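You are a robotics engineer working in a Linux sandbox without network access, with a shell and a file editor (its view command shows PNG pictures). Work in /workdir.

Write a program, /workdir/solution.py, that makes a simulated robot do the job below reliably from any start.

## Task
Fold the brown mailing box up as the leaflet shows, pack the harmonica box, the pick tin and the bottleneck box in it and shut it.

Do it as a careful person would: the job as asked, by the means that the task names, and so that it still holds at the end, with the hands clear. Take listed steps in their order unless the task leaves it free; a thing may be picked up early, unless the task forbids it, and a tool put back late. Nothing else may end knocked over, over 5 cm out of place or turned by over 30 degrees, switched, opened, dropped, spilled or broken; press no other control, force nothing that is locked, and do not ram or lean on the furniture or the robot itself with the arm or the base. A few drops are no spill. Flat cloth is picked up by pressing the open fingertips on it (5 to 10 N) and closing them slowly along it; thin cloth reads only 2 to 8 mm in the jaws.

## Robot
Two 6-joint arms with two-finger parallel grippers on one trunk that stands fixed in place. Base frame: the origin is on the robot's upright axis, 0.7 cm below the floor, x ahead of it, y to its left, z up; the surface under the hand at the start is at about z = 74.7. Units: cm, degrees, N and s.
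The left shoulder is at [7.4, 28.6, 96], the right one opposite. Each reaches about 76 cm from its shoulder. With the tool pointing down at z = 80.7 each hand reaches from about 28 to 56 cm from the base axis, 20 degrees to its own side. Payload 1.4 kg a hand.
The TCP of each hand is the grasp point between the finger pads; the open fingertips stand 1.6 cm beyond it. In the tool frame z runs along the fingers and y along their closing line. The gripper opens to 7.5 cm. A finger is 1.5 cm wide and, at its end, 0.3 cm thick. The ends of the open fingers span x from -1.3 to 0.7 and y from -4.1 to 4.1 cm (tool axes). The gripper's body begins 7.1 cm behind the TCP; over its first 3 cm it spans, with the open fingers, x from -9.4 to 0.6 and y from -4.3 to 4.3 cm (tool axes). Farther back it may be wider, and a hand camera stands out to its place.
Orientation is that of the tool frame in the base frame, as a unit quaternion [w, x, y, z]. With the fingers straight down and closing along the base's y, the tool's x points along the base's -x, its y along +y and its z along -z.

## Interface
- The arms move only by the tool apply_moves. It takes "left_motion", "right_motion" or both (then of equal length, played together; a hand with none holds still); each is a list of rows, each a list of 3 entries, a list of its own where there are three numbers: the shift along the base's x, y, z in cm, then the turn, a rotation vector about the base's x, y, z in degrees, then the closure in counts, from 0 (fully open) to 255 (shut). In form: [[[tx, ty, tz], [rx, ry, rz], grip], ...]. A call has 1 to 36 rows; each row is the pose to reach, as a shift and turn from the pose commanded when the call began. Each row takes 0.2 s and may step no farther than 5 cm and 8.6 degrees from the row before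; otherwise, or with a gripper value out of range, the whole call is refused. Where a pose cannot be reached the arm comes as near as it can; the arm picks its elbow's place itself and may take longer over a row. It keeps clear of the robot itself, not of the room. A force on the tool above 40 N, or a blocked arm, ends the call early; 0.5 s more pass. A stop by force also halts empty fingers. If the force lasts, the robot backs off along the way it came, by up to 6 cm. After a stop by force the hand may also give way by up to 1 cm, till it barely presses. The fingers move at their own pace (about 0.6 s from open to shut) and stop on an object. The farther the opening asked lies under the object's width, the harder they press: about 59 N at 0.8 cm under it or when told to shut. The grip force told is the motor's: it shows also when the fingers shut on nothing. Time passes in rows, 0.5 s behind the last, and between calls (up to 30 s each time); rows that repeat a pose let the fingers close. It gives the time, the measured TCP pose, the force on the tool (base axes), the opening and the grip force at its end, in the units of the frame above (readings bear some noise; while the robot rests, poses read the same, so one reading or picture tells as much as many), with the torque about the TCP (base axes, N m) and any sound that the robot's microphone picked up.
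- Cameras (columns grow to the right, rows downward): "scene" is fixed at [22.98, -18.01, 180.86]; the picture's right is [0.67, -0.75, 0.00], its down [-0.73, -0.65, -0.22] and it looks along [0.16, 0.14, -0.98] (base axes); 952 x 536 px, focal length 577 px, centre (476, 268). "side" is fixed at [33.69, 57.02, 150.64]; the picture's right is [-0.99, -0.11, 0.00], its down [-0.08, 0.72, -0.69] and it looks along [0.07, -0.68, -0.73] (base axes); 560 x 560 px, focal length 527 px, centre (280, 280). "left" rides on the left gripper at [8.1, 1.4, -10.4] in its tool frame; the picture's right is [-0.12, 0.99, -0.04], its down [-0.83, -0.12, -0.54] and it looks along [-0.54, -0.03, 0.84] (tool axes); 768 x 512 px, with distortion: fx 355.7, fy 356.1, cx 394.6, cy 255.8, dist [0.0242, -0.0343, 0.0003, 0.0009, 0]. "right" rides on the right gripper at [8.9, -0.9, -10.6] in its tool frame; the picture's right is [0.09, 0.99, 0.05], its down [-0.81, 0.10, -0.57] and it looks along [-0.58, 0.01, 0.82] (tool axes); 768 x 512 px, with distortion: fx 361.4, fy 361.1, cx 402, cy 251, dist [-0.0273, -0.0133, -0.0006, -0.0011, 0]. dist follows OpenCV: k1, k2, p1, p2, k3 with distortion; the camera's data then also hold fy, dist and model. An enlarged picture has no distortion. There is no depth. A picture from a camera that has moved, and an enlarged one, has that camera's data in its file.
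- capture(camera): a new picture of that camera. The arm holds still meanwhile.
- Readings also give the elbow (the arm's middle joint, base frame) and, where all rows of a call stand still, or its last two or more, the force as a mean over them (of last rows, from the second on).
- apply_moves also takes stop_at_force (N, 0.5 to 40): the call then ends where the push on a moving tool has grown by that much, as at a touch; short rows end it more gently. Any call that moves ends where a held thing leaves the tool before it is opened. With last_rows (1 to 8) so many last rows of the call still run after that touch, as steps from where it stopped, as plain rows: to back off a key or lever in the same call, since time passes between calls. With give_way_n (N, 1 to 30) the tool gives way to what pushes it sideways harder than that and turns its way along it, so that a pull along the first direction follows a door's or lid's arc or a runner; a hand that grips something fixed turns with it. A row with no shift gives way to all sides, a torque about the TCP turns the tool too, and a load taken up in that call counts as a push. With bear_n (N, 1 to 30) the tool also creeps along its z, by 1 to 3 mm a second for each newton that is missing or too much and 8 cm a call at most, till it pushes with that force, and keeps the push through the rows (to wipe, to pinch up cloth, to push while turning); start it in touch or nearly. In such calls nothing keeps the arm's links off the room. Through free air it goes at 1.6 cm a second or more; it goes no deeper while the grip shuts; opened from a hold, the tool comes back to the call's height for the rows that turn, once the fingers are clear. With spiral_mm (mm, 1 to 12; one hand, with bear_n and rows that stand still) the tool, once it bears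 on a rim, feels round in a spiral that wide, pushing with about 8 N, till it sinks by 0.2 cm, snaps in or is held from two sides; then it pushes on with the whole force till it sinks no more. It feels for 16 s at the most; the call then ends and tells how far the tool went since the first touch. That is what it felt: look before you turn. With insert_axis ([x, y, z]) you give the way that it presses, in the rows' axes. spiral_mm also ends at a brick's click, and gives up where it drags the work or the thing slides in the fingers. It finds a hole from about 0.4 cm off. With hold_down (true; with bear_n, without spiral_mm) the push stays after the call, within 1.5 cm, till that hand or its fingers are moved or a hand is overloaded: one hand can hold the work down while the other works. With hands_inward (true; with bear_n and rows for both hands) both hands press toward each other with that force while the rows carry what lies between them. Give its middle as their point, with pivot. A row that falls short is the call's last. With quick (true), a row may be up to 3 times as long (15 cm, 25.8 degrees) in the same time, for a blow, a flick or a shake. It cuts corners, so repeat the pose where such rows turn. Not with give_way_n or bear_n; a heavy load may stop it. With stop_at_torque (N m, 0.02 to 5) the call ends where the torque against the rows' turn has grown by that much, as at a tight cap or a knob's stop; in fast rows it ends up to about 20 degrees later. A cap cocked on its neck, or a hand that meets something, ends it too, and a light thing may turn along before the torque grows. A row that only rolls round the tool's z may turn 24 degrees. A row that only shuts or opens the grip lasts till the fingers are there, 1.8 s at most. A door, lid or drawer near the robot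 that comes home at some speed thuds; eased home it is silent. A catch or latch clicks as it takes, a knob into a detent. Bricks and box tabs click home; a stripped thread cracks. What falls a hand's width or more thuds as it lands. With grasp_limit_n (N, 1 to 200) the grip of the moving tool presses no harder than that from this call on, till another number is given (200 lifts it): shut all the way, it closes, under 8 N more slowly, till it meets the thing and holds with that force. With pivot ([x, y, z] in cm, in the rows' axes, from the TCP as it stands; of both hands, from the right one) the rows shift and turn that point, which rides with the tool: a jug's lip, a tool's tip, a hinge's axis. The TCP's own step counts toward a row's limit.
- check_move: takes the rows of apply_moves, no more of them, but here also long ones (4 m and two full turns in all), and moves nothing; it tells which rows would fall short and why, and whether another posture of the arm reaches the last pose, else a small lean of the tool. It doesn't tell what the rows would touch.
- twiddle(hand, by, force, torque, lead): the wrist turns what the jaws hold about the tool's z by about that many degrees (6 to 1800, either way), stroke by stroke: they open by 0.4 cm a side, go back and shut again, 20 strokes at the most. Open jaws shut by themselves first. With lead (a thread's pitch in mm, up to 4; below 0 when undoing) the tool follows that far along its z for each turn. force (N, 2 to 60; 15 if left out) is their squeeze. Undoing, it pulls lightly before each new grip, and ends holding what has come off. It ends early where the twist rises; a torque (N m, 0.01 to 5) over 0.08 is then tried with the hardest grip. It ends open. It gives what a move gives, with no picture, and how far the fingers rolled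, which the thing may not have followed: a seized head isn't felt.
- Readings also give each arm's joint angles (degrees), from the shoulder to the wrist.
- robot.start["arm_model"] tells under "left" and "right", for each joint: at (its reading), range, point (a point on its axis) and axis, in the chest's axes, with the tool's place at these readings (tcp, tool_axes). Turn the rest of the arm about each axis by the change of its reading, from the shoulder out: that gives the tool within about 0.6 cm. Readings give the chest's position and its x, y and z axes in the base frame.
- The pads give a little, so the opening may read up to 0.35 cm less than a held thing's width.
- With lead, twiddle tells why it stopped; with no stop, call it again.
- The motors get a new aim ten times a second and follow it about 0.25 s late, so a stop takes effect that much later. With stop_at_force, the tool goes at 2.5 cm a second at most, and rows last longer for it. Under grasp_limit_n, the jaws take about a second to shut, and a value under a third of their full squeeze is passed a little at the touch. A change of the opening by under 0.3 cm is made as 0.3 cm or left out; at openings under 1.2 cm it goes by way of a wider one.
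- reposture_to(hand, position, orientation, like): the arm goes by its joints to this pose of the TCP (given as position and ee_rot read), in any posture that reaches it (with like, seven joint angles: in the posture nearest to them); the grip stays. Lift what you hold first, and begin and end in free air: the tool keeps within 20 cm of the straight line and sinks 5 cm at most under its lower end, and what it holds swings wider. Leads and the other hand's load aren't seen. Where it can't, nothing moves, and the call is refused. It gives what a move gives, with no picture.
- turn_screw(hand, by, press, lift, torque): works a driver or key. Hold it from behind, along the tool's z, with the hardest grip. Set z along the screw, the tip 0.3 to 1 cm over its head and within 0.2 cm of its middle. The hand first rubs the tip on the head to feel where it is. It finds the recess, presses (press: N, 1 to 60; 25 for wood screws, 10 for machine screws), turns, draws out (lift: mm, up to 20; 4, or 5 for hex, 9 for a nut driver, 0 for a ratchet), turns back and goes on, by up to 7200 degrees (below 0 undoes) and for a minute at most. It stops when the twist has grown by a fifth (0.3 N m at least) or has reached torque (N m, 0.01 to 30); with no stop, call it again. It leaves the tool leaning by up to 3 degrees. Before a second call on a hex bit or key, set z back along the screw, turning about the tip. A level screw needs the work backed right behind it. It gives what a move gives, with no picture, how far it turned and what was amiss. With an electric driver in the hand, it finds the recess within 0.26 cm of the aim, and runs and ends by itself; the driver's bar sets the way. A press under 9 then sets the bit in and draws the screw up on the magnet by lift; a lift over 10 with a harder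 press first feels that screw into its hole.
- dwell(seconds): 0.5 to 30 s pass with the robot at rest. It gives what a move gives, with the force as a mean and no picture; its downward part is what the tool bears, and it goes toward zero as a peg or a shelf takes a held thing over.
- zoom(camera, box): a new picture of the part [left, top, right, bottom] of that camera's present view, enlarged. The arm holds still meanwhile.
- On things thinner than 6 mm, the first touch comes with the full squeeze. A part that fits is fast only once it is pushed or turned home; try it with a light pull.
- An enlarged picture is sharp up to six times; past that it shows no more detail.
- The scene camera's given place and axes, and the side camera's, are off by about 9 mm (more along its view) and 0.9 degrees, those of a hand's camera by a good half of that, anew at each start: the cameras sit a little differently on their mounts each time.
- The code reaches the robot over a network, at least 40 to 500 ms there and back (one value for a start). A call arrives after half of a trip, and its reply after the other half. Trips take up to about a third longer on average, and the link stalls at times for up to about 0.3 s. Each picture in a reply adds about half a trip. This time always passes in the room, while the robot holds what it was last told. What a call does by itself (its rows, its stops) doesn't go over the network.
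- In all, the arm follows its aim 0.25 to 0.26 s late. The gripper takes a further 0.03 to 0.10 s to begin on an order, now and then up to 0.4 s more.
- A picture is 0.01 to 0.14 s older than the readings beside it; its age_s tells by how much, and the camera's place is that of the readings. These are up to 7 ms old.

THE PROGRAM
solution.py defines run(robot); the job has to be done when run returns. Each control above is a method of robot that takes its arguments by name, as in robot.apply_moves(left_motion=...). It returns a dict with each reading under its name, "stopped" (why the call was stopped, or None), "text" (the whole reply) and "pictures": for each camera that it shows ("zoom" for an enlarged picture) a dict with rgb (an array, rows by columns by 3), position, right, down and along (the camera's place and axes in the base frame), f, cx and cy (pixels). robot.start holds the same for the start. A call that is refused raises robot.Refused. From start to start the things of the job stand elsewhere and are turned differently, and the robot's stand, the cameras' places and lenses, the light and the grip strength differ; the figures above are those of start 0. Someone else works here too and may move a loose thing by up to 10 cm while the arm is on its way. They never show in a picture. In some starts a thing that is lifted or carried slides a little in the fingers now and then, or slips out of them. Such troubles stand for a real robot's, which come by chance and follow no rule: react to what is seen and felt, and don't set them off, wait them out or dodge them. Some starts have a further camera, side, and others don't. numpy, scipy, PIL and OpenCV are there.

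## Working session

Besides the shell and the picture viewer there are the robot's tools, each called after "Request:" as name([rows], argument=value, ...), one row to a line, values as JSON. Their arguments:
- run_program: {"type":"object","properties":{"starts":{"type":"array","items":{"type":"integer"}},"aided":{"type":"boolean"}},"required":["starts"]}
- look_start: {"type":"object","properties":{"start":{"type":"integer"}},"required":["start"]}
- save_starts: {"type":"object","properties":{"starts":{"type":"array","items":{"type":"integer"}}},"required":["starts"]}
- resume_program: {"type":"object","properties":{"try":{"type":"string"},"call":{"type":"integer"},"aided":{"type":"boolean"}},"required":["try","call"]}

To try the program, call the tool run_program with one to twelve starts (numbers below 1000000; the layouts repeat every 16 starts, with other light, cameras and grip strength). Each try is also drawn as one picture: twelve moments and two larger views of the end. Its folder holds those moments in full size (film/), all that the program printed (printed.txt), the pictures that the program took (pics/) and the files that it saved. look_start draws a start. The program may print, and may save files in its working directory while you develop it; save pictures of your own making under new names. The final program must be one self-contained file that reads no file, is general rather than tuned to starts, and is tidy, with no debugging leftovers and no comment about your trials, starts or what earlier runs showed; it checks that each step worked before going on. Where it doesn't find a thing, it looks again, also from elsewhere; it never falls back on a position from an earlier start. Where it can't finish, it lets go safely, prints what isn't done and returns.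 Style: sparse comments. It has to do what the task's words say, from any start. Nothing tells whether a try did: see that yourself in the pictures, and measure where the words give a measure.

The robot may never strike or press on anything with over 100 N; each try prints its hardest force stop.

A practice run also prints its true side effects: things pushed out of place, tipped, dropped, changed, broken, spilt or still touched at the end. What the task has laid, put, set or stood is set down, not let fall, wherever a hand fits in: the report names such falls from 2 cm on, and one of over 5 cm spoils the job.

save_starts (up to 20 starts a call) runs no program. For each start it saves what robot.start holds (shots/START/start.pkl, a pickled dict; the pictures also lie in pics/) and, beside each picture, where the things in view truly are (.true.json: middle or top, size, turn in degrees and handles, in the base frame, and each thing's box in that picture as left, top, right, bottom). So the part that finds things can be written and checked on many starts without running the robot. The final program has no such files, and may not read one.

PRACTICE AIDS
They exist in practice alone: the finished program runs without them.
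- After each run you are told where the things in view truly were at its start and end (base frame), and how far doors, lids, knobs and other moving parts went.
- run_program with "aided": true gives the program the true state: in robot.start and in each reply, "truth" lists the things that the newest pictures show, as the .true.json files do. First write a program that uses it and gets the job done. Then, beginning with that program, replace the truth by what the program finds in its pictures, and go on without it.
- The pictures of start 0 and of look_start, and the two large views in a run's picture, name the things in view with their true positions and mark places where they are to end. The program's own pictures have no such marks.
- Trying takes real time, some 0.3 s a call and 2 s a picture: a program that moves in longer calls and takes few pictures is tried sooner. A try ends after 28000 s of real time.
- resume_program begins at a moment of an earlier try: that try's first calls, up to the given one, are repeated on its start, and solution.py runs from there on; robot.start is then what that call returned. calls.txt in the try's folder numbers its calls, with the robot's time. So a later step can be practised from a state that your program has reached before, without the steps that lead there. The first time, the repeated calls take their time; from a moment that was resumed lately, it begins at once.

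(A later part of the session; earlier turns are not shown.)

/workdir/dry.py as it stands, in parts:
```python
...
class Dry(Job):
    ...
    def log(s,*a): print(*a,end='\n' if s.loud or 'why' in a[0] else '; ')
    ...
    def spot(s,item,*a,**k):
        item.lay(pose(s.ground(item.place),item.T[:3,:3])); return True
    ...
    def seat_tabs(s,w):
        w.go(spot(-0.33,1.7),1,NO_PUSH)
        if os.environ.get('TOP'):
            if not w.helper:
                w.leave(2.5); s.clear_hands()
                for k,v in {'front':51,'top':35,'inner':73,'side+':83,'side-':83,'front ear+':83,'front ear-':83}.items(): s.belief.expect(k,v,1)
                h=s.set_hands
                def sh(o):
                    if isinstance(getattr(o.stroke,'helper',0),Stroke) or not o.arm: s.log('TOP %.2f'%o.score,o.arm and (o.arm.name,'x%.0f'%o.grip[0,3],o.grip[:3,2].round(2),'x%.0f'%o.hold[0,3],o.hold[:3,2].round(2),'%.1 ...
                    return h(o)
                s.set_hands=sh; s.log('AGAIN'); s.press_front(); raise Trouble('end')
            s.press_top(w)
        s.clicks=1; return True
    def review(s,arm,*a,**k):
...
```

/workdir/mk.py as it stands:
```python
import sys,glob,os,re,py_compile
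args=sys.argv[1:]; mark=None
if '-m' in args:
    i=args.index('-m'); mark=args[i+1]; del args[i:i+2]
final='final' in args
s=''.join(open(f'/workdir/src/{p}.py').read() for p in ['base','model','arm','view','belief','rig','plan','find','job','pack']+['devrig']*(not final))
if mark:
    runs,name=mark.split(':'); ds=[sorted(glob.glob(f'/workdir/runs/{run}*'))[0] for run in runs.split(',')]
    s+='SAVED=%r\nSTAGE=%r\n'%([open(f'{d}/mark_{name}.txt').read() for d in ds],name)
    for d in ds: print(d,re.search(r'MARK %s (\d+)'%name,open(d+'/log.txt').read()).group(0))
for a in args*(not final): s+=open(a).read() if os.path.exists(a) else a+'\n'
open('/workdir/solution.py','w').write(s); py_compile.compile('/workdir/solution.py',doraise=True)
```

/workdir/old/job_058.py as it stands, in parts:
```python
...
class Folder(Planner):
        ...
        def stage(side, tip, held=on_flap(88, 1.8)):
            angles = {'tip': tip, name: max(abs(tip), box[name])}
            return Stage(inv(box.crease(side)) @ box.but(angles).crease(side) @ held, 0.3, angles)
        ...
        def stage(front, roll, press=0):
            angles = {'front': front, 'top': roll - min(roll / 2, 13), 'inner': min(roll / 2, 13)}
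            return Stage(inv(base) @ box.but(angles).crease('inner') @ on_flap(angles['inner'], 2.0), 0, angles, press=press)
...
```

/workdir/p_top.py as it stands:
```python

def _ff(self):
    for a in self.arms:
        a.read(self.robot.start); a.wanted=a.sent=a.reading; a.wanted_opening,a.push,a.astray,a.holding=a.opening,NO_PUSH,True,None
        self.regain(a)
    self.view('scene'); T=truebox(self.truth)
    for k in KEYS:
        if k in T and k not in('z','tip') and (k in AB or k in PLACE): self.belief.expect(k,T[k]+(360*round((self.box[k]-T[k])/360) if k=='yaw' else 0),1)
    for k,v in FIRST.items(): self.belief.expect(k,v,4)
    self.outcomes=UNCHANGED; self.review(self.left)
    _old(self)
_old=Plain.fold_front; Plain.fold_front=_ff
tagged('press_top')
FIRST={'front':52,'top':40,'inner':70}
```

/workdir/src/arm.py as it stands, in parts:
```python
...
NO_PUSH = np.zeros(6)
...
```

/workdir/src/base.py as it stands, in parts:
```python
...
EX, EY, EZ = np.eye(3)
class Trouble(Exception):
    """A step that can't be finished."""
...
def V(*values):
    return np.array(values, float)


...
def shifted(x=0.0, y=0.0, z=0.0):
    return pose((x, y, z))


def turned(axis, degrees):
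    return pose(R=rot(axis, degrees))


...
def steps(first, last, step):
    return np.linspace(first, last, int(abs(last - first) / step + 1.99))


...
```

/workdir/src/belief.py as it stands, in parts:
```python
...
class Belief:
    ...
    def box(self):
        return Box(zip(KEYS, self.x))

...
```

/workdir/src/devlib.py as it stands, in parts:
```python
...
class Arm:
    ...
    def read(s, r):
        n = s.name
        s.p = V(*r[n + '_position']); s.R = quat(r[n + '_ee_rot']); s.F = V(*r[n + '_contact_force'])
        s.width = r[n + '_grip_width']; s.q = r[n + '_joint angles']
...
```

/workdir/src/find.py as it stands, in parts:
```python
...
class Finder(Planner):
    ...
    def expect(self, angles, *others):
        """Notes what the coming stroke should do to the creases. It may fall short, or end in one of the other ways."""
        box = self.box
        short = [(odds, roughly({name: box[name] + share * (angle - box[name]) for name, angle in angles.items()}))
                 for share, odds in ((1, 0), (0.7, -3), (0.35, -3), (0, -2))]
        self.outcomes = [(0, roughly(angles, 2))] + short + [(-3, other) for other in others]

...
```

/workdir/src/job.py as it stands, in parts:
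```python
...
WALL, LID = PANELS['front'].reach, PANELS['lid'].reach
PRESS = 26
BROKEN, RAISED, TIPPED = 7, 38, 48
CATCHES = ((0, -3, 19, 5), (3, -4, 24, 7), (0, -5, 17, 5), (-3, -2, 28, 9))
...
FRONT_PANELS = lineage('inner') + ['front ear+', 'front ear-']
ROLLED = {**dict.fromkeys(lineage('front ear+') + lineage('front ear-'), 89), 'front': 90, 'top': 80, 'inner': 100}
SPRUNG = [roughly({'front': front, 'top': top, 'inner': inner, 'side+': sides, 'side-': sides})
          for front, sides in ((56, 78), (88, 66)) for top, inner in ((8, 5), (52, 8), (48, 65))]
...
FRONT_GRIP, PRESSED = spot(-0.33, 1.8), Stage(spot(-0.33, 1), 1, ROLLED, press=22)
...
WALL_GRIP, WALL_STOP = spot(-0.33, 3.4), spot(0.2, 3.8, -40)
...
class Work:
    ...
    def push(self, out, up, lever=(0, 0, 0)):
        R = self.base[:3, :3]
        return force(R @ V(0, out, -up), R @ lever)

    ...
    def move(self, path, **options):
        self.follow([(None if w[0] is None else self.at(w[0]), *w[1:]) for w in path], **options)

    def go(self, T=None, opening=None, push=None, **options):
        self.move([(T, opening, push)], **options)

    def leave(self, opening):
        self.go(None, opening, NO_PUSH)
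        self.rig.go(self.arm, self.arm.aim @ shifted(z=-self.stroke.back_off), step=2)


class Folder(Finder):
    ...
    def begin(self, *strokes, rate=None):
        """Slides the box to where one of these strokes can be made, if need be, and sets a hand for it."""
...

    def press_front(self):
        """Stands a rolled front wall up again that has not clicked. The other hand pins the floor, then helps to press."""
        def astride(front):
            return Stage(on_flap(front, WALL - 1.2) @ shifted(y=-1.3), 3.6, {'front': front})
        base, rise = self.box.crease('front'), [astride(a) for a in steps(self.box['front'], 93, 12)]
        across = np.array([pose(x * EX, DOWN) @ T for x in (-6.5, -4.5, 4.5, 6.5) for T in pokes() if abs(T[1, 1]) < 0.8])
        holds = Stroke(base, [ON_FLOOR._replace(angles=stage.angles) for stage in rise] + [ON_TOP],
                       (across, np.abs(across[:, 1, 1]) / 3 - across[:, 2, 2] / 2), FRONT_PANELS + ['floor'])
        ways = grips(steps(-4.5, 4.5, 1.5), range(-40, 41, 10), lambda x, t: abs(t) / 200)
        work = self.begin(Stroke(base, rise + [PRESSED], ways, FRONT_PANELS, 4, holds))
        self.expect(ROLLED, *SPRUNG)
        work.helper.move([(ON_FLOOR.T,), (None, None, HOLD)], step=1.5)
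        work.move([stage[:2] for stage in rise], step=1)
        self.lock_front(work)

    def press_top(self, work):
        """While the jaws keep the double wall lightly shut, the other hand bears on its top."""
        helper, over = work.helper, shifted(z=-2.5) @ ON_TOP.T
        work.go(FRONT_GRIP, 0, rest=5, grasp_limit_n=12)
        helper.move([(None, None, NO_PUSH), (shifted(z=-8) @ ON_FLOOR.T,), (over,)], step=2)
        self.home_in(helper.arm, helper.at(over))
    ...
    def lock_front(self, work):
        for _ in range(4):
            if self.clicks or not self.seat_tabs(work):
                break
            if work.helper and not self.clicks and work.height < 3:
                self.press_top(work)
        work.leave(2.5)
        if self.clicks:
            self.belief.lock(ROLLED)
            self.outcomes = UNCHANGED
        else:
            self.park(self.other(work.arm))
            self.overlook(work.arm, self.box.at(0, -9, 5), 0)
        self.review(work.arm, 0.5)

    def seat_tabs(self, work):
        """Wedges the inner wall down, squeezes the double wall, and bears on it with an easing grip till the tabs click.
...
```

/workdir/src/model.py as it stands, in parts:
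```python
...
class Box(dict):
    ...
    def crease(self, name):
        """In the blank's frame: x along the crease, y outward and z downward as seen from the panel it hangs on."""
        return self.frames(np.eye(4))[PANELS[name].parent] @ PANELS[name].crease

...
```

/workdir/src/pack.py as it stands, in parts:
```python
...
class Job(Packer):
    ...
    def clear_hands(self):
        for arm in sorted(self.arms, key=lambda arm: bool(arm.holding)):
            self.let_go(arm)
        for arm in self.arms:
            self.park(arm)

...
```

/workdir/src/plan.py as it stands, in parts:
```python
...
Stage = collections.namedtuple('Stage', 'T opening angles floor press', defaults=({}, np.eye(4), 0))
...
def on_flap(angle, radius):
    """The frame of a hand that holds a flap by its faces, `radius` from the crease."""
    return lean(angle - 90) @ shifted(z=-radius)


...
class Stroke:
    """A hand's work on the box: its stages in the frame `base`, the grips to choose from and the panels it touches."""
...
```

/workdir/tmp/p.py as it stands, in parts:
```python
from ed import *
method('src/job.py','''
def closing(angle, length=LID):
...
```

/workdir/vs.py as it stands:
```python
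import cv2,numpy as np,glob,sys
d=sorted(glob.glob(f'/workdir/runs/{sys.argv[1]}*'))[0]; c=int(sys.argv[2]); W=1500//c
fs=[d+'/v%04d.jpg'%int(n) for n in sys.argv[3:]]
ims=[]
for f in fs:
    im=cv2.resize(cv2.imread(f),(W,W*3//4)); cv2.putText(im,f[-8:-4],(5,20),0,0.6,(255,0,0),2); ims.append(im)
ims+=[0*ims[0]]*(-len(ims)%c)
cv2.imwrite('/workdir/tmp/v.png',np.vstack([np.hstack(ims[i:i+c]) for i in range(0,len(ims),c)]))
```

```bash
cd /workdir && cp old/final_116.py solution.py; cut -c1-170 runs/119_start12809/log.txt | head -30; grep -n "press_" runs/119_start12809/long.txt | cut -d: -f2- | cut -c1-170 | head -52
```

```text
cameras scene side
[213] fold_front: FE-=83 FE+=82 F=51 T=35 I=73
[223] carry 44,-1,-166: box 44.4 -0.4 -165 
   set press_front 0.13 left
   !! [256] press_top stopped in row 15 (right hand): the force on the tool passed its limit at 57 N 
   MISHAP press_top the right hand was stopped
[276] press_top: box 43.4 0.9 -165 
[287] carry 45,-2,-165: box 45.1 -1.8 -165 
   set press_front 0.20 left
   !! [318] press_top right hand  row 17 (row 17: the arm would meet the other arm; short by 1.1 cm and 2.0 degrees)
   !! [340] press_top right hand  row 17 (row 17: the arm would meet the other arm; short by 1.2 cm and 2.0 degrees)
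   !! [364] press_top right hand  row 17 (row 17: the arm would meet the other arm; short by 1.2 cm and 2.0 degrees)
   !! [388] press_top right hand  row 18 (row 18: the arm would meet the other arm; short by 1.0 cm and 2.0 degrees)
   [400] press_front sc+si+le 0.00
   MISHAP press_front the box is not as expected
   [408] press_front sc+si+ri 0.00
   [412] press_front sc+si+ri 0.00
   [416] press_front sc+si+ri 0.00
TROUBLE press_front Trouble('the box is not to be seen')
[224] press_front:  | L[6.3 -12.8 7.1] F[0 2 4] w3.6
[225] press_front:  | L[6.3 -12.7 7.1] F[0 0 2] w3.6 | R[-4.6 2.4 3.9] F[4 1 1] w0.0
[228] press_front:  | L[6.6 -12.9 6.6] F[-0 0 1] w3.6 | R[-4.6 2.4 4.1] F[-1 0 1] w0.0
[229] press_front:  | L[6.5 -12.9 6.6] F[1 -0 1] w3.6 | R[-4.6 2.4 4.1] F[-0 0 2] w0.0
[230] press_front:  | L[6.6 -12.8 6.6] F[0 -1 2] w3.6
[231] press_front: S-=87 S+=92 FE-=89 FE+=123 F=83 T=36 I=75 | L[4.6 -8.0 5.5] F[5 -7 8] w3.5
[232] press_front: T=28 I=84 | L[4.5 -8.3 5.7] F[-0 1 4] w2.9
[233] press_front: FE+=112 T=35 I=81 | L[4.6 -8.2 5.3] F[2 -2 13] w3.8
[234] press_front: F=84 T=17 I=98 | L[4.6 -8.3 5.3] F[1 -4 6] w3.0
[235] press_front: S-=89 S+=89 FE+=89 F=87 T=46 I=105 | L[5.1 -8.5 2.8] F[0 -3 4] w3.8
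[236] press_front: I=106 | L[5.0 -8.0 2.3] F[1 -1 3] w2.8
[237] press_front: T=49 I=110 | L[5.2 -8.3 0.8] F[-1 2 2] w3.1
[238] press_front: F=91 T=57 I=122 | L[5.1 -8.9 0.7] F[-1 4 -2] w0.8
[239] press_front: T=53 I=120 | L[4.9 -8.7 1.5] F[-1 2 -2] w1.4
[240] press_front: T=57 I=123 | L[4.9 -8.9 1.7] F[1 -1 0] w0.8
[241] press_front:  | L[5.1 -9.1 1.2] F[1 -1 27] w0.8
[242] press_front: T=60 I=120 | L[5.1 -9.1 1.2] F[1 -1 26] w0.9
[243] press_front:  | L[5.2 -9.1 1.2] F[0 -1 26] w0.9
[244] press_front:  | L[5.1 -9.1 1.2] F[1 -1 26] w0.9
[245] press_front:  | L[5.1 -9.1 1.2] F[1 -1 26] w0.9
[246] press_front:  | L[5.0 -8.8 1.6] F[0 2 0] w0.9
[247] press_front: T=51 I=112 | L[4.6 -8.4 2.1] F[-1 2 -2] w2.0
[248] press_top: T=57 I=122 | L[4.6 -8.9 2.1] F[0 0 1] w0.9
[250] press_top: T=59 I=120 | L[4.6 -8.9 2.1] F[1 2 2] w0.8 | R[-4.6 -8.7 8.7] F[6 2 -0] w0.0
[252] press_top:  | L[4.6 -8.9 2.1] F[1 1 2] w0.8 | R[-4.5 -8.7 8.3] F[-1 -0 -1] w0.0
[254] press_top:  | L[4.6 -8.8 2.1] F[-1 4 10] w0.8 | R[-4.5 -8.7 8.3] F[-1 -0 1] w0.0
[256] press_top:  | L[4.9 -8.9 2.0] F[0 0 -1] w0.9 | R[-2.4 -6.5 1.0] F[-1 -1 -0] w0.0
[258] press_top:  | L[4.9 -8.9 2.0] F[-0 0 -0] w0.8 | R[-2.2 -6.5 0.8] F[-2 -1 -0] w0.0
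[260] press_top: ERR(+0.3 -0.9 +0.1 +0) F=88 T=48 I=104 | L[4.9 -8.9 1.9] F[1 -0 0] w3.4 | R[-2.3 -6.3 0.7] F[-3 -0 -0] w0.0
[262] press_top: ERR(+0.8 -1.2 +0.1 -1) F=86 T=43 I=96 | L[7.9 -9.1 6.8] F[-2 1 -2] w3.4 | R[-2.1 -6.3 0.7] F[-3 0 0] w0.0
[264] press_top: ERR(+0.8 -1.2 +0.1 -1)  | L[7.9 -9.1 6.8] F[-1 0 -1] w3.4 | R[-2.1 -6.3 0.7] F[-3 -0 0] w0.0
[266] press_top: ERR(+0.8 -1.4 +0.1 -1) S-=85 S+=83 FE-=83 FE+=82 F=51 T=35 I=73 | L[7.9 -9.1 6.8] F[-2 -0 0] w3.4 | R[-2.1 -3.1 5.4] F[2 -0 -1] w0.0
[268] press_top: ERR(+0.8 -1.4 +0.1 -1)  | R[-2.1 -3.1 5.4] F[1 -0 -1] w0.0
[270] press_top: ERR(+0.8 -1.4 +0.1 -1) 
[272] press_top: ERR(+0.8 -1.4 +0.1 -1) 
[288] press_front:  | L[6.5 -12.8 6.8] F[0 0 4] w3.6 | R[8.7 2.9 7.1] F[-1 -1 -1] w4.5
[290] press_front:  | L[6.4 -12.9 6.8] F[0 -0 1] w3.6 | R[-4.5 2.3 3.9] F[-7 1 -1] w0.0
[293] press_front:  | L[6.6 -12.9 6.7] F[-1 0 0] w3.6 | R[-4.5 2.3 4.0] F[-2 0 0] w0.0
[294] press_front:  | L[6.6 -12.9 6.7] F[-1 -0 1] w3.6
[295] press_front: S-=87 S+=92 FE-=89 FE+=123 F=83 T=36 I=75 | L[4.6 -8.0 5.5] F[4 -5 7] w3.6
[296] press_front: FE+=120 T=31 I=81 | L[4.5 -8.3 5.6] F[-2 3 3] w3.0
[297] press_front: FE+=111 T=35 | L[4.5 -8.3 5.3] F[2 -0 13] w3.8
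[298] press_front: T=28 I=88 | L[4.5 -8.3 5.3] F[0 -3 5] w3.1
[299] press_front: S-=89 S+=89 FE+=90 F=88 T=48 I=107 | L[5.1 -8.5 2.6] F[-0 -2 3] w3.8
[300] press_front: S+=87 F=90 I=108 | L[4.9 -7.9 2.1] F[-2 3 1] w2.6
[301] press_front: T=50 I=112 | L[5.3 -8.3 0.8] F[-1 0 3] w3.1
[302] press_front: T=57 I=122 | L[5.1 -8.9 0.7] F[-2 4 -2] w0.8
[303] press_front: T=54 I=120 | L[5.0 -8.7 1.2] F[-1 2 -3] w1.4
[304] press_front: T=57 I=123 | L[5.0 -8.9 1.3] F[-0 1 -0] w0.8
[305] press_front:  | L[5.2 -9.1 0.9] F[1 -0 27] w0.8
[306] press_front:  | L[5.0 -8.9 1.2] F[2 -4 1] w0.8
[307] press_front: T=51 I=113 | L[4.8 -8.4 2.0] F[-0 2 0] w2.0
```

```bash
cd /workdir && grep -n "press_" runs/119_start12809/long.txt | cut -d: -f2- | cut -c1-170 | awk -F'[][]' '($2>=308&&$2<=322)||($2>=390&&$2<=400)'; python3 vs.py 119 3 253 255 257 315 317 319
```

```text
[308] press_top: T=57 I=121 | L[4.8 -8.9 2.0] F[1 -1 1] w0.9
[310] press_top: T=59 | L[4.8 -8.9 2.0] F[-0 1 1] w0.8 | R[-4.5 -8.7 8.5] F[9 2 -1] w0.0
[312] press_top:  | L[4.8 -8.9 2.0] F[-0 1 1] w0.8 | R[-4.6 -8.6 8.5] F[9 2 -1] w0.0
[314] press_top:  | L[4.8 -8.9 2.0] F[0 0 1] w0.8 | R[-4.5 -8.7 8.3] F[-8 -2 -1] w0.0
[316] press_top:  | L[4.8 -8.8 2.0] F[0 0 11] w0.8 | R[-4.5 -8.7 8.2] F[-1 0 1] w0.0
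[318] press_top:  | L[5.0 -8.9 2.0] F[1 -1 7] w0.8 | R[-2.1 -6.4 0.7] F[-6 -2 15] w0.0
[320] press_top:  | L[5.0 -8.9 2.0] F[1 -0 7] w0.8 | R[-4.6 -0.2 8.1] F[-0 -1 0] w0.0
[322] press_top: T=50 I=113 | L[4.7 -8.8 2.0] F[3 -4 1] w2.1 | R[-4.6 -0.2 8.1] F[-3 -0 -0] w0.0
[390] press_top: ERR(-0.4 -0.7 +0.1 -1)  | L[5.0 -9.1 1.5] F[-0 -1 5] w0.9 | R[-4.6 -0.2 8.1] F[-6 -0 -1] w0.0
[392] press_top: ERR(-0.3 -1.0 +0.1 -0) T=53 I=114 | L[4.8 -9.2 1.5] F[0 -0 -2] w2.0 | R[-4.6 -0.3 8.1] F[-2 -0 0] w0.0
[394] press_front: ERR(-0.3 -1.2 +0.1 -0) T=50 I=110 | L[4.7 -9.0 1.6] F[0 -1 -0] w2.5 | R[-4.6 -0.3 8.1] F[-3 -0 -0] w0.0
[395] press_front: box 43.7 -1.0 -163 tilt6 ERR(+1.2 -1.0 -2.3 -2)  | L[6.5 -8.8 5.1] F[-2 2 -2] w2.5 | R[-4.6 -0.3 8.1] F[-2 -1 -1] w0.0
[396] press_front: ERR(+1.2 -1.0 -2.3 -2)  | L[6.5 -8.8 5.1] F[0 0 -2] w2.5
[397] press_front: box 43.9 -1.1 160 tilt25 ERR(+1.0 -0.9 -11.2 +35)  | L[0.0 -9.1 17.1] F[6 -5 -3] w2.5
```

View /workdir/tmp/v.png

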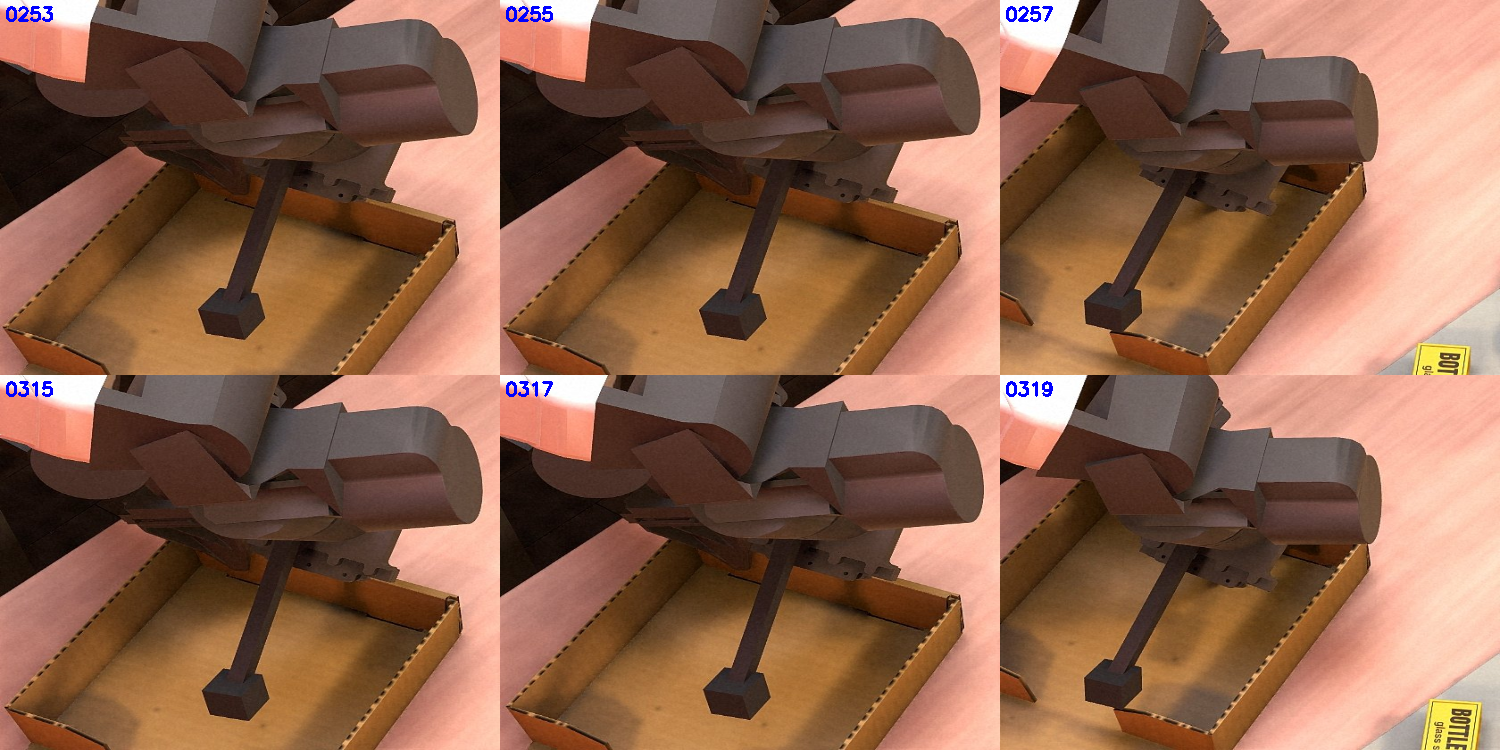

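```bash
cd /workdir && cp old/src_116/job.py src/job.py && python3 - <<'E'
p='src/job.py'; s=open(p).read()
old=s[s.index("    def press_front(self):"):s.index("        work.leave(2.5)\n        if self.clicks:")]
s=s.replace(old,'''    def press_front(self):
        """Takes hold again of a front wall that is rolled but has not clicked, now with the hand's heel low over its top."""
        def astride(front):
            return Stage(on_flap(front, WALL - 1.2) @ shifted(y=-1.3), 3.6, {'front': front})
        rise = [astride(a) for a in steps(self.box['front'], 93, 12)]
        ways = np.array([turned(EZ, flip) @ shifted(5) @ turned(EY, 24) for flip in (0, 180)]), np.zeros(2)
        work = self.begin(Stroke(self.box.crease('front'), rise + [PRESSED._replace(T=WALL_GRIP)], ways, FRONT_PANELS, 4, ['floor']))
        self.expect(ROLLED, *SPRUNG)
        work.move([stage[:2] for stage in rise], step=1)
        self.lock_front(work, True)

    def lock_front(self, work, with_heel=False):
        for _ in range(5):
            if self.clicks or not self.seat_tabs(work):
                break
            if with_heel and not self.clicks:
                work.go(FRONT_GRIP, 0, rest=5, grasp_limit_n=8)
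                work.go(None, None, work.push(0, -26, work.grip[:3, :3] @ HEEL), rest=5)
                work.move([(None, None, NO_PUSH), (spot(-0.33, 2.5), 2)])
''')
s=s.replace("PRESS = 26\n","PRESS, HEEL = 26, V(-9, 0, -8.3)\n")
open(p,'w').write(s)
s=open('dry.py').read()
i=s.index("        if os.environ.get('TOP'):"); j=s.index("        s.clicks=1; return True")
s=s[:i]+"""        if os.environ.get('TOP') and s.tag=='roll_front':
            w.leave(2.5); s.clear_hands()
            for k,v in {'front':51,'top':35,'inner':73,'side+':83,'side-':83,'front ear+':83,'front ear-':83}.items(): s.belief.expect(k,v,1)
            h=s.set_hands
            def sh(o):
                if s.tag=='press_front': s.log('TOP %.2f'%o.score,o.arm and (o.arm.name,'x%.0f'%o.grip[0,3]))
                return h(o)
            s.set_hands=sh; s.log('AGAIN'); s.press_front(); raise Trouble('end')
"""+s[j:]
open('dry.py','w').write(s)
E
sed -i "/tagged('press_top')/d" p_top.py
(TOP=1 timeout 500 ./py dry.py 0 1 2 3 4 5 > tmp/d1.txt 2>&1 & TOP=1 timeout 500 ./py dry.py 9 10 11 12 13 7 > tmp/d2.txt 2>&1; wait); sed 's/: cameras.*; AGAIN/ /; s/array//g' tmp/d1.txt tmp/d2.txt | cut -c1-230 | head -20
```

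```text
== 0 ; TOP 1.00 ('left', 'x5'); TROUBLE roll_front Trouble('end'); t=323 cpu=15
== 1 ; TOP 1.00 ('left', 'x5'); TROUBLE roll_front Trouble('end'); t=332 cpu=19
== 2 ; TOP 1.00 ('left', 'x5'); TROUBLE roll_front Trouble('end'); t=329 cpu=14
== 3 ; TOP 1.00 ('left', 'x5'); TROUBLE roll_front Trouble('end'); t=353 cpu=18
== 4 ; press_front->39,-3,-5; TOP 1.00 ('right', 'x-5'); TROUBLE roll_front Trouble('end'); t=313 cpu=11
== 5 ; TOP 1.00 ('right', 'x-5'); TROUBLE roll_front Trouble('end'); t=345 cpu=18
== 9 ; TOP 0.26 ('left', 'x5'); TROUBLE roll_front Trouble('end'); t=313 cpu=15
== 10 ; TOP 0.50 ('left', 'x5'); TROUBLE roll_front Trouble('end'); t=298 cpu=11
== 11 ; press_front->37,4,-179; TOP 1.00 ('left', 'x5'); TROUBLE roll_front Trouble('end'); t=337 cpu=18
== 12 ; TOP 1.00 ('right', 'x-5'); TROUBLE roll_front Trouble('end'); t=324 cpu=15
== 13 ; TOP 1.00 ('left', 'x5'); TROUBLE roll_front Trouble('end'); t=334 cpu=16
== 7 ; TOP 1.00 ('left', 'x5'); TROUBLE roll_front Trouble('end'); t=318 cpu=16
```

```bash
cd /workdir && python3 mk.py -m 118:fold_ears "UNTIL='fold_front'" p_top.py
```

```text
/workdir/runs/118_start12809 MARK fold_ears 207
```

Request:
resume_program(try="117_start12809", call=279, aided=true)

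```text
start 12809: the program ran to its end; ended at 1344 s after 319 calls; force stops 0; side effects: none; picture: runs/120_start12809/film.png
truly, at the start (base frame, cm): brown mailing box middle [39.7, 15.2, 75.1], turned -166.0 degrees; harmonica box middle [67.7, 13.6, 77.0], turned -152.0 degrees; brown mailing box inside top [39.7, 15.0, 75.2], turned -166.0 degrees; pick tin middle [67.9, 7.5, 77.0], turned -119.0 degrees; bottleneck box middle [65.2, -0.6, 77.2], turned -57.0 degrees; brown mailing box front wall middle [36.9, 26.5, 75.1], turned to -0.0 degrees (shut 90.0, open 0.0); brown mailing box wall top middle [36.2, 29.3, 75.1], turned to -0.0 degrees (shut 90.0, open 0.0); brown mailing box right lid wing middle [35.3, -9.9, 75.1], turned to 0.0 degrees (shut 90.0, open 0.0); brown mailing box inner wall middle [35.5, 32.1, 75.1], turned to 0.0 degrees (shut 90.0, open 0.0); brown mailing box right front ear middle [26.0, 23.9, 75.1], turned to -0.0 degrees (shut 90.0, open 0.0); brown mailing box right back ear middle [31.6, 1.2, 75.1], turned to 0.0 degrees (shut 90.0, open 0.0); brown mailing box left front ear middle [47.8, 29.2, 75.1], turned to -0.0 degrees (shut 90.0, open 0.0); brown mailing box lid middle [45.1, -7.1, 75.1], turned to 0.0 degrees (shut 90.0, open 0.0); brown mailing box right side middle [28.8, 12.5, 75.1], turned to 0.0 degrees (shut 90.0, open 0.0); brown mailing box back wall middle [42.5, 3.8, 75.1], turned to -0.0 degrees (shut 90.0, open 0.0); brown mailing box lid flap middle [47.7, -17.6, 75.1], turned to 0.0 degrees (shut 90.0, open 0.0)
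truly, at the end (base frame, cm): brown mailing box middle [41.0, 7.4, 75.1], turned -176.0 degrees; harmonica box middle [67.7, 13.6, 77.0], turned -152.0 degrees; brown mailing box inside top [41.0, 7.2, 75.2], turned -176.0 degrees; pick tin middle [67.9, 7.5, 77.0], turned -119.0 degrees; bottleneck box middle [65.2, -0.6, 77.2], turned -57.0 degrees; teal band t-shirt middle [43.2, -45.3, 78.1], its own corners (two of the hem, then the upper outer ends) [[35.3, -46.0, 75.1], [42.5, -45.0, 75.0], [48.4, -55.0, 75.0], [37.5, -37.8, 75.0]], the middle of its top edge [51.6, -47.3, 75.4], 20% lying open
truly, parts that move: brown mailing box front wall turns from 90 (shut) to 0 (open) degrees: -0 at the start, -0 to 90.6 on the way, 89.6 at the end; brown mailing box wall top turns from 90 (shut) to 0 (open) degrees: -0 at the start, -6.3 to 78.7 on the way, 78.7 at the end; brown mailing box right lid wing turns from 90 (shut) to 0 (open) degrees: 0 at the start, 0 to 0.1 on the way, 0.1 at the end; brown mailing box inner wall turns from 90 (shut) to 0 (open) degrees: 0 at the start, 0 to 125.8 on the way, 100.4 at the end; brown mailing box right front ear turns from 90 (shut) to 0 (open) degrees: -0 at the start, -0 to 122.9 on the way, 89.6 at the end; brown mailing box right back ear turns from 90 (shut) to 0 (open) degrees: 0 at the start, 0 to 89.7 on the way, 89.3 at the end; brown mailing box left front ear turns from 90 (shut) to 0 (open) degrees: -0 at the start, -0 to 114.6 on the way, 89.6 at the end; brown mailing box lid turns from 90 (shut) to 0 (open) degrees: 0 at the start, -0.1 to 0 on the way, -0 at the end
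```

```bash
cd /workdir && cp old/final_116.py solution.py; cut -c1-170 runs/120_start12809/log.txt | head -12; grep "press_" runs/120_start12809/long.txt | cut -c1-150 | head -42
```

```text
cameras scene side
[213] fold_front: FE-=83 FE+=82 F=51 T=35 I=73
[224] carry 40,8,-176: box 40.5 8.5 -175 
[305] press_front: T=37
   !! [328] press_front stopped in row 1 (left hand): the held thing left the tool; the commanded pose is now the measured one
   !! [332] press_front stopped in row 1 (left hand): the held thing left the tool; the commanded pose is now the measured one
[400] press_front: T=34
[481] press_front: T=38
   !! [514] press_front heard: click, click
[519] press_front: S-=89 S+=89 FE-=90 FE+=90 F=90 T=79 I=100
MARK fold_front 520 t=1329
   !! [522] fold_ears left hand  row 3 (row 3: joint 4 at its end (1 is at the shoulder); short by 1.6 cm and 0.0 degrees)
[225] press_front:  | L[3.3 -13.0 7.1] F[-1 0 1] w3.6
[227] press_front:  | L[3.3 -13.0 7.1] F[0 0 1] w3.6 | R[-0.0 9.0 3.8] F[2 2 2] w0.0
[228] press_front:  | L[3.3 -13.0 7.1] F[-1 -1 0] w3.6
[229] press_front:  | L[3.3 -12.9 7.0] F[-1 -0 0] w3.6
[230] press_front: S-=90 S+=92 FE-=115 FE+=123 F=82 T=36 I=75 | L[4.8 -8.1 5.3] F[6 -5 6] w3.5
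[231] press_front: S-=86 S+=85 FE-=89 FE+=88 I=79 | L[4.8 -8.6 5.2] F[-1 -0 4] w2.8
[232] press_front: S+=88 F=87 T=45 I=100 | L[4.3 -8.1 2.5] F[1 -0 2] w3.8
[233] press_front: F=89 I=106 | L[4.2 -7.9 2.2] F[1 -2 3] w2.8
[234] press_front: T=49 I=103 | L[4.0 -7.8 1.5] F[2 -0 7] w3.1
[235] press_front: F=91 T=57 I=122 | L[4.0 -8.9 1.5] F[-4 2 1] w0.8
[236] press_front:  | L[3.9 -8.9 1.5] F[5 -1 28] w0.8
[237] press_front: T=60 I=120 | L[3.9 -8.9 1.5] F[1 0 27] w0.9
[238] press_front:  | L[3.9 -8.9 1.5] F[1 0 27] w0.9
[239] press_front:  | L[3.9 -8.9 1.5] F[1 0 26] w0.9
[240] press_front:  | L[3.9 -8.9 1.4] F[1 -0 27] w0.9
[241] press_front:  | L[4.0 -8.9 1.4] F[7 -2 2] w0.9
[242] press_front: T=51 I=112 | L[4.2 -8.4 1.9] F[-2 1 -3] w2.0
[243] press_front: T=56 I=121 | L[4.2 -8.7 1.8] F[-3 0 0] w1.0
[244] press_front: T=60 | L[4.5 -8.8 1.8] F[1 -0 25] w0.8
[245] press_front: T=52 I=112 | L[4.4 -8.5 2.0] F[-3 1 -0] w2.1
[246] press_front: T=49 I=104 | L[4.6 -7.9 2.0] F[2 -2 4] w2.8
[247] press_front: I=103 | L[4.4 -7.9 1.8] F[4 -2 9] w3.1
[248] press_front: F=91 T=57 I=122 | L[4.4 -8.8 1.8] F[-5 2 2] w0.8
[249] press_front:  | L[4.3 -8.9 1.8] F[-2 2 28] w0.8
[250] press_front: T=60 I=120 | L[4.3 -8.9 1.8] F[-2 1 27] w0.9
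[251] press_front:  | L[4.3 -8.9 1.7] F[2 0 27] w0.9
[252] press_front:  | L[4.3 -8.9 1.7] F[0 0 27] w0.9
[253] press_front:  | L[4.3 -8.9 1.7] F[1 -0 26] w0.9
[254] press_front:  | L[4.4 -8.9 1.7] F[-1 -0 -1] w0.9
[255] press_front: T=51 I=112 | L[4.4 -8.5 2.0] F[-1 2 -2] w2.0
[256] press_front: T=56 I=122 | L[4.5 -8.8 1.9] F[-1 0 1] w0.9
[257] press_front: T=62 I=118 | L[4.7 -8.8 1.9] F[-5 1 24] w0.9
[258] press_front: T=52 I=111 | L[4.6 -8.5 2.2] F[-3 2 -0] w2.0
[259] press_front: T=49 I=104 | L[4.7 -8.0 2.1] F[-2 1 2] w2.8
[260] press_front: FE+=92 F=90 T=50 | L[4.6 -8.0 1.8] F[4 -2 4] w3.1
[261] press_front: FE+=90 T=57 I=122 | L[4.5 -8.9 1.7] F[-1 1 2] w0.8
[262] press_front:  | L[4.4 -8.9 1.8] F[3 -1 27] w0.8
[263] press_front: T=60 I=120 | L[4.4 -8.9 1.7] F[3 -1 27] w0.9
[264] press_front:  | L[4.4 -8.9 1.7] F[1 -0 27] w0.9
[265] press_front:  | L[4.4 -8.9 1.7] F[3 -1 27] w0.9
[266] press_front:  | L[4.4 -8.9 1.7] F[3 -0 27] w0.9
[267] press_front:  | L[4.5 -8.9 1.7] F[-1 -0 1] w0.9
```

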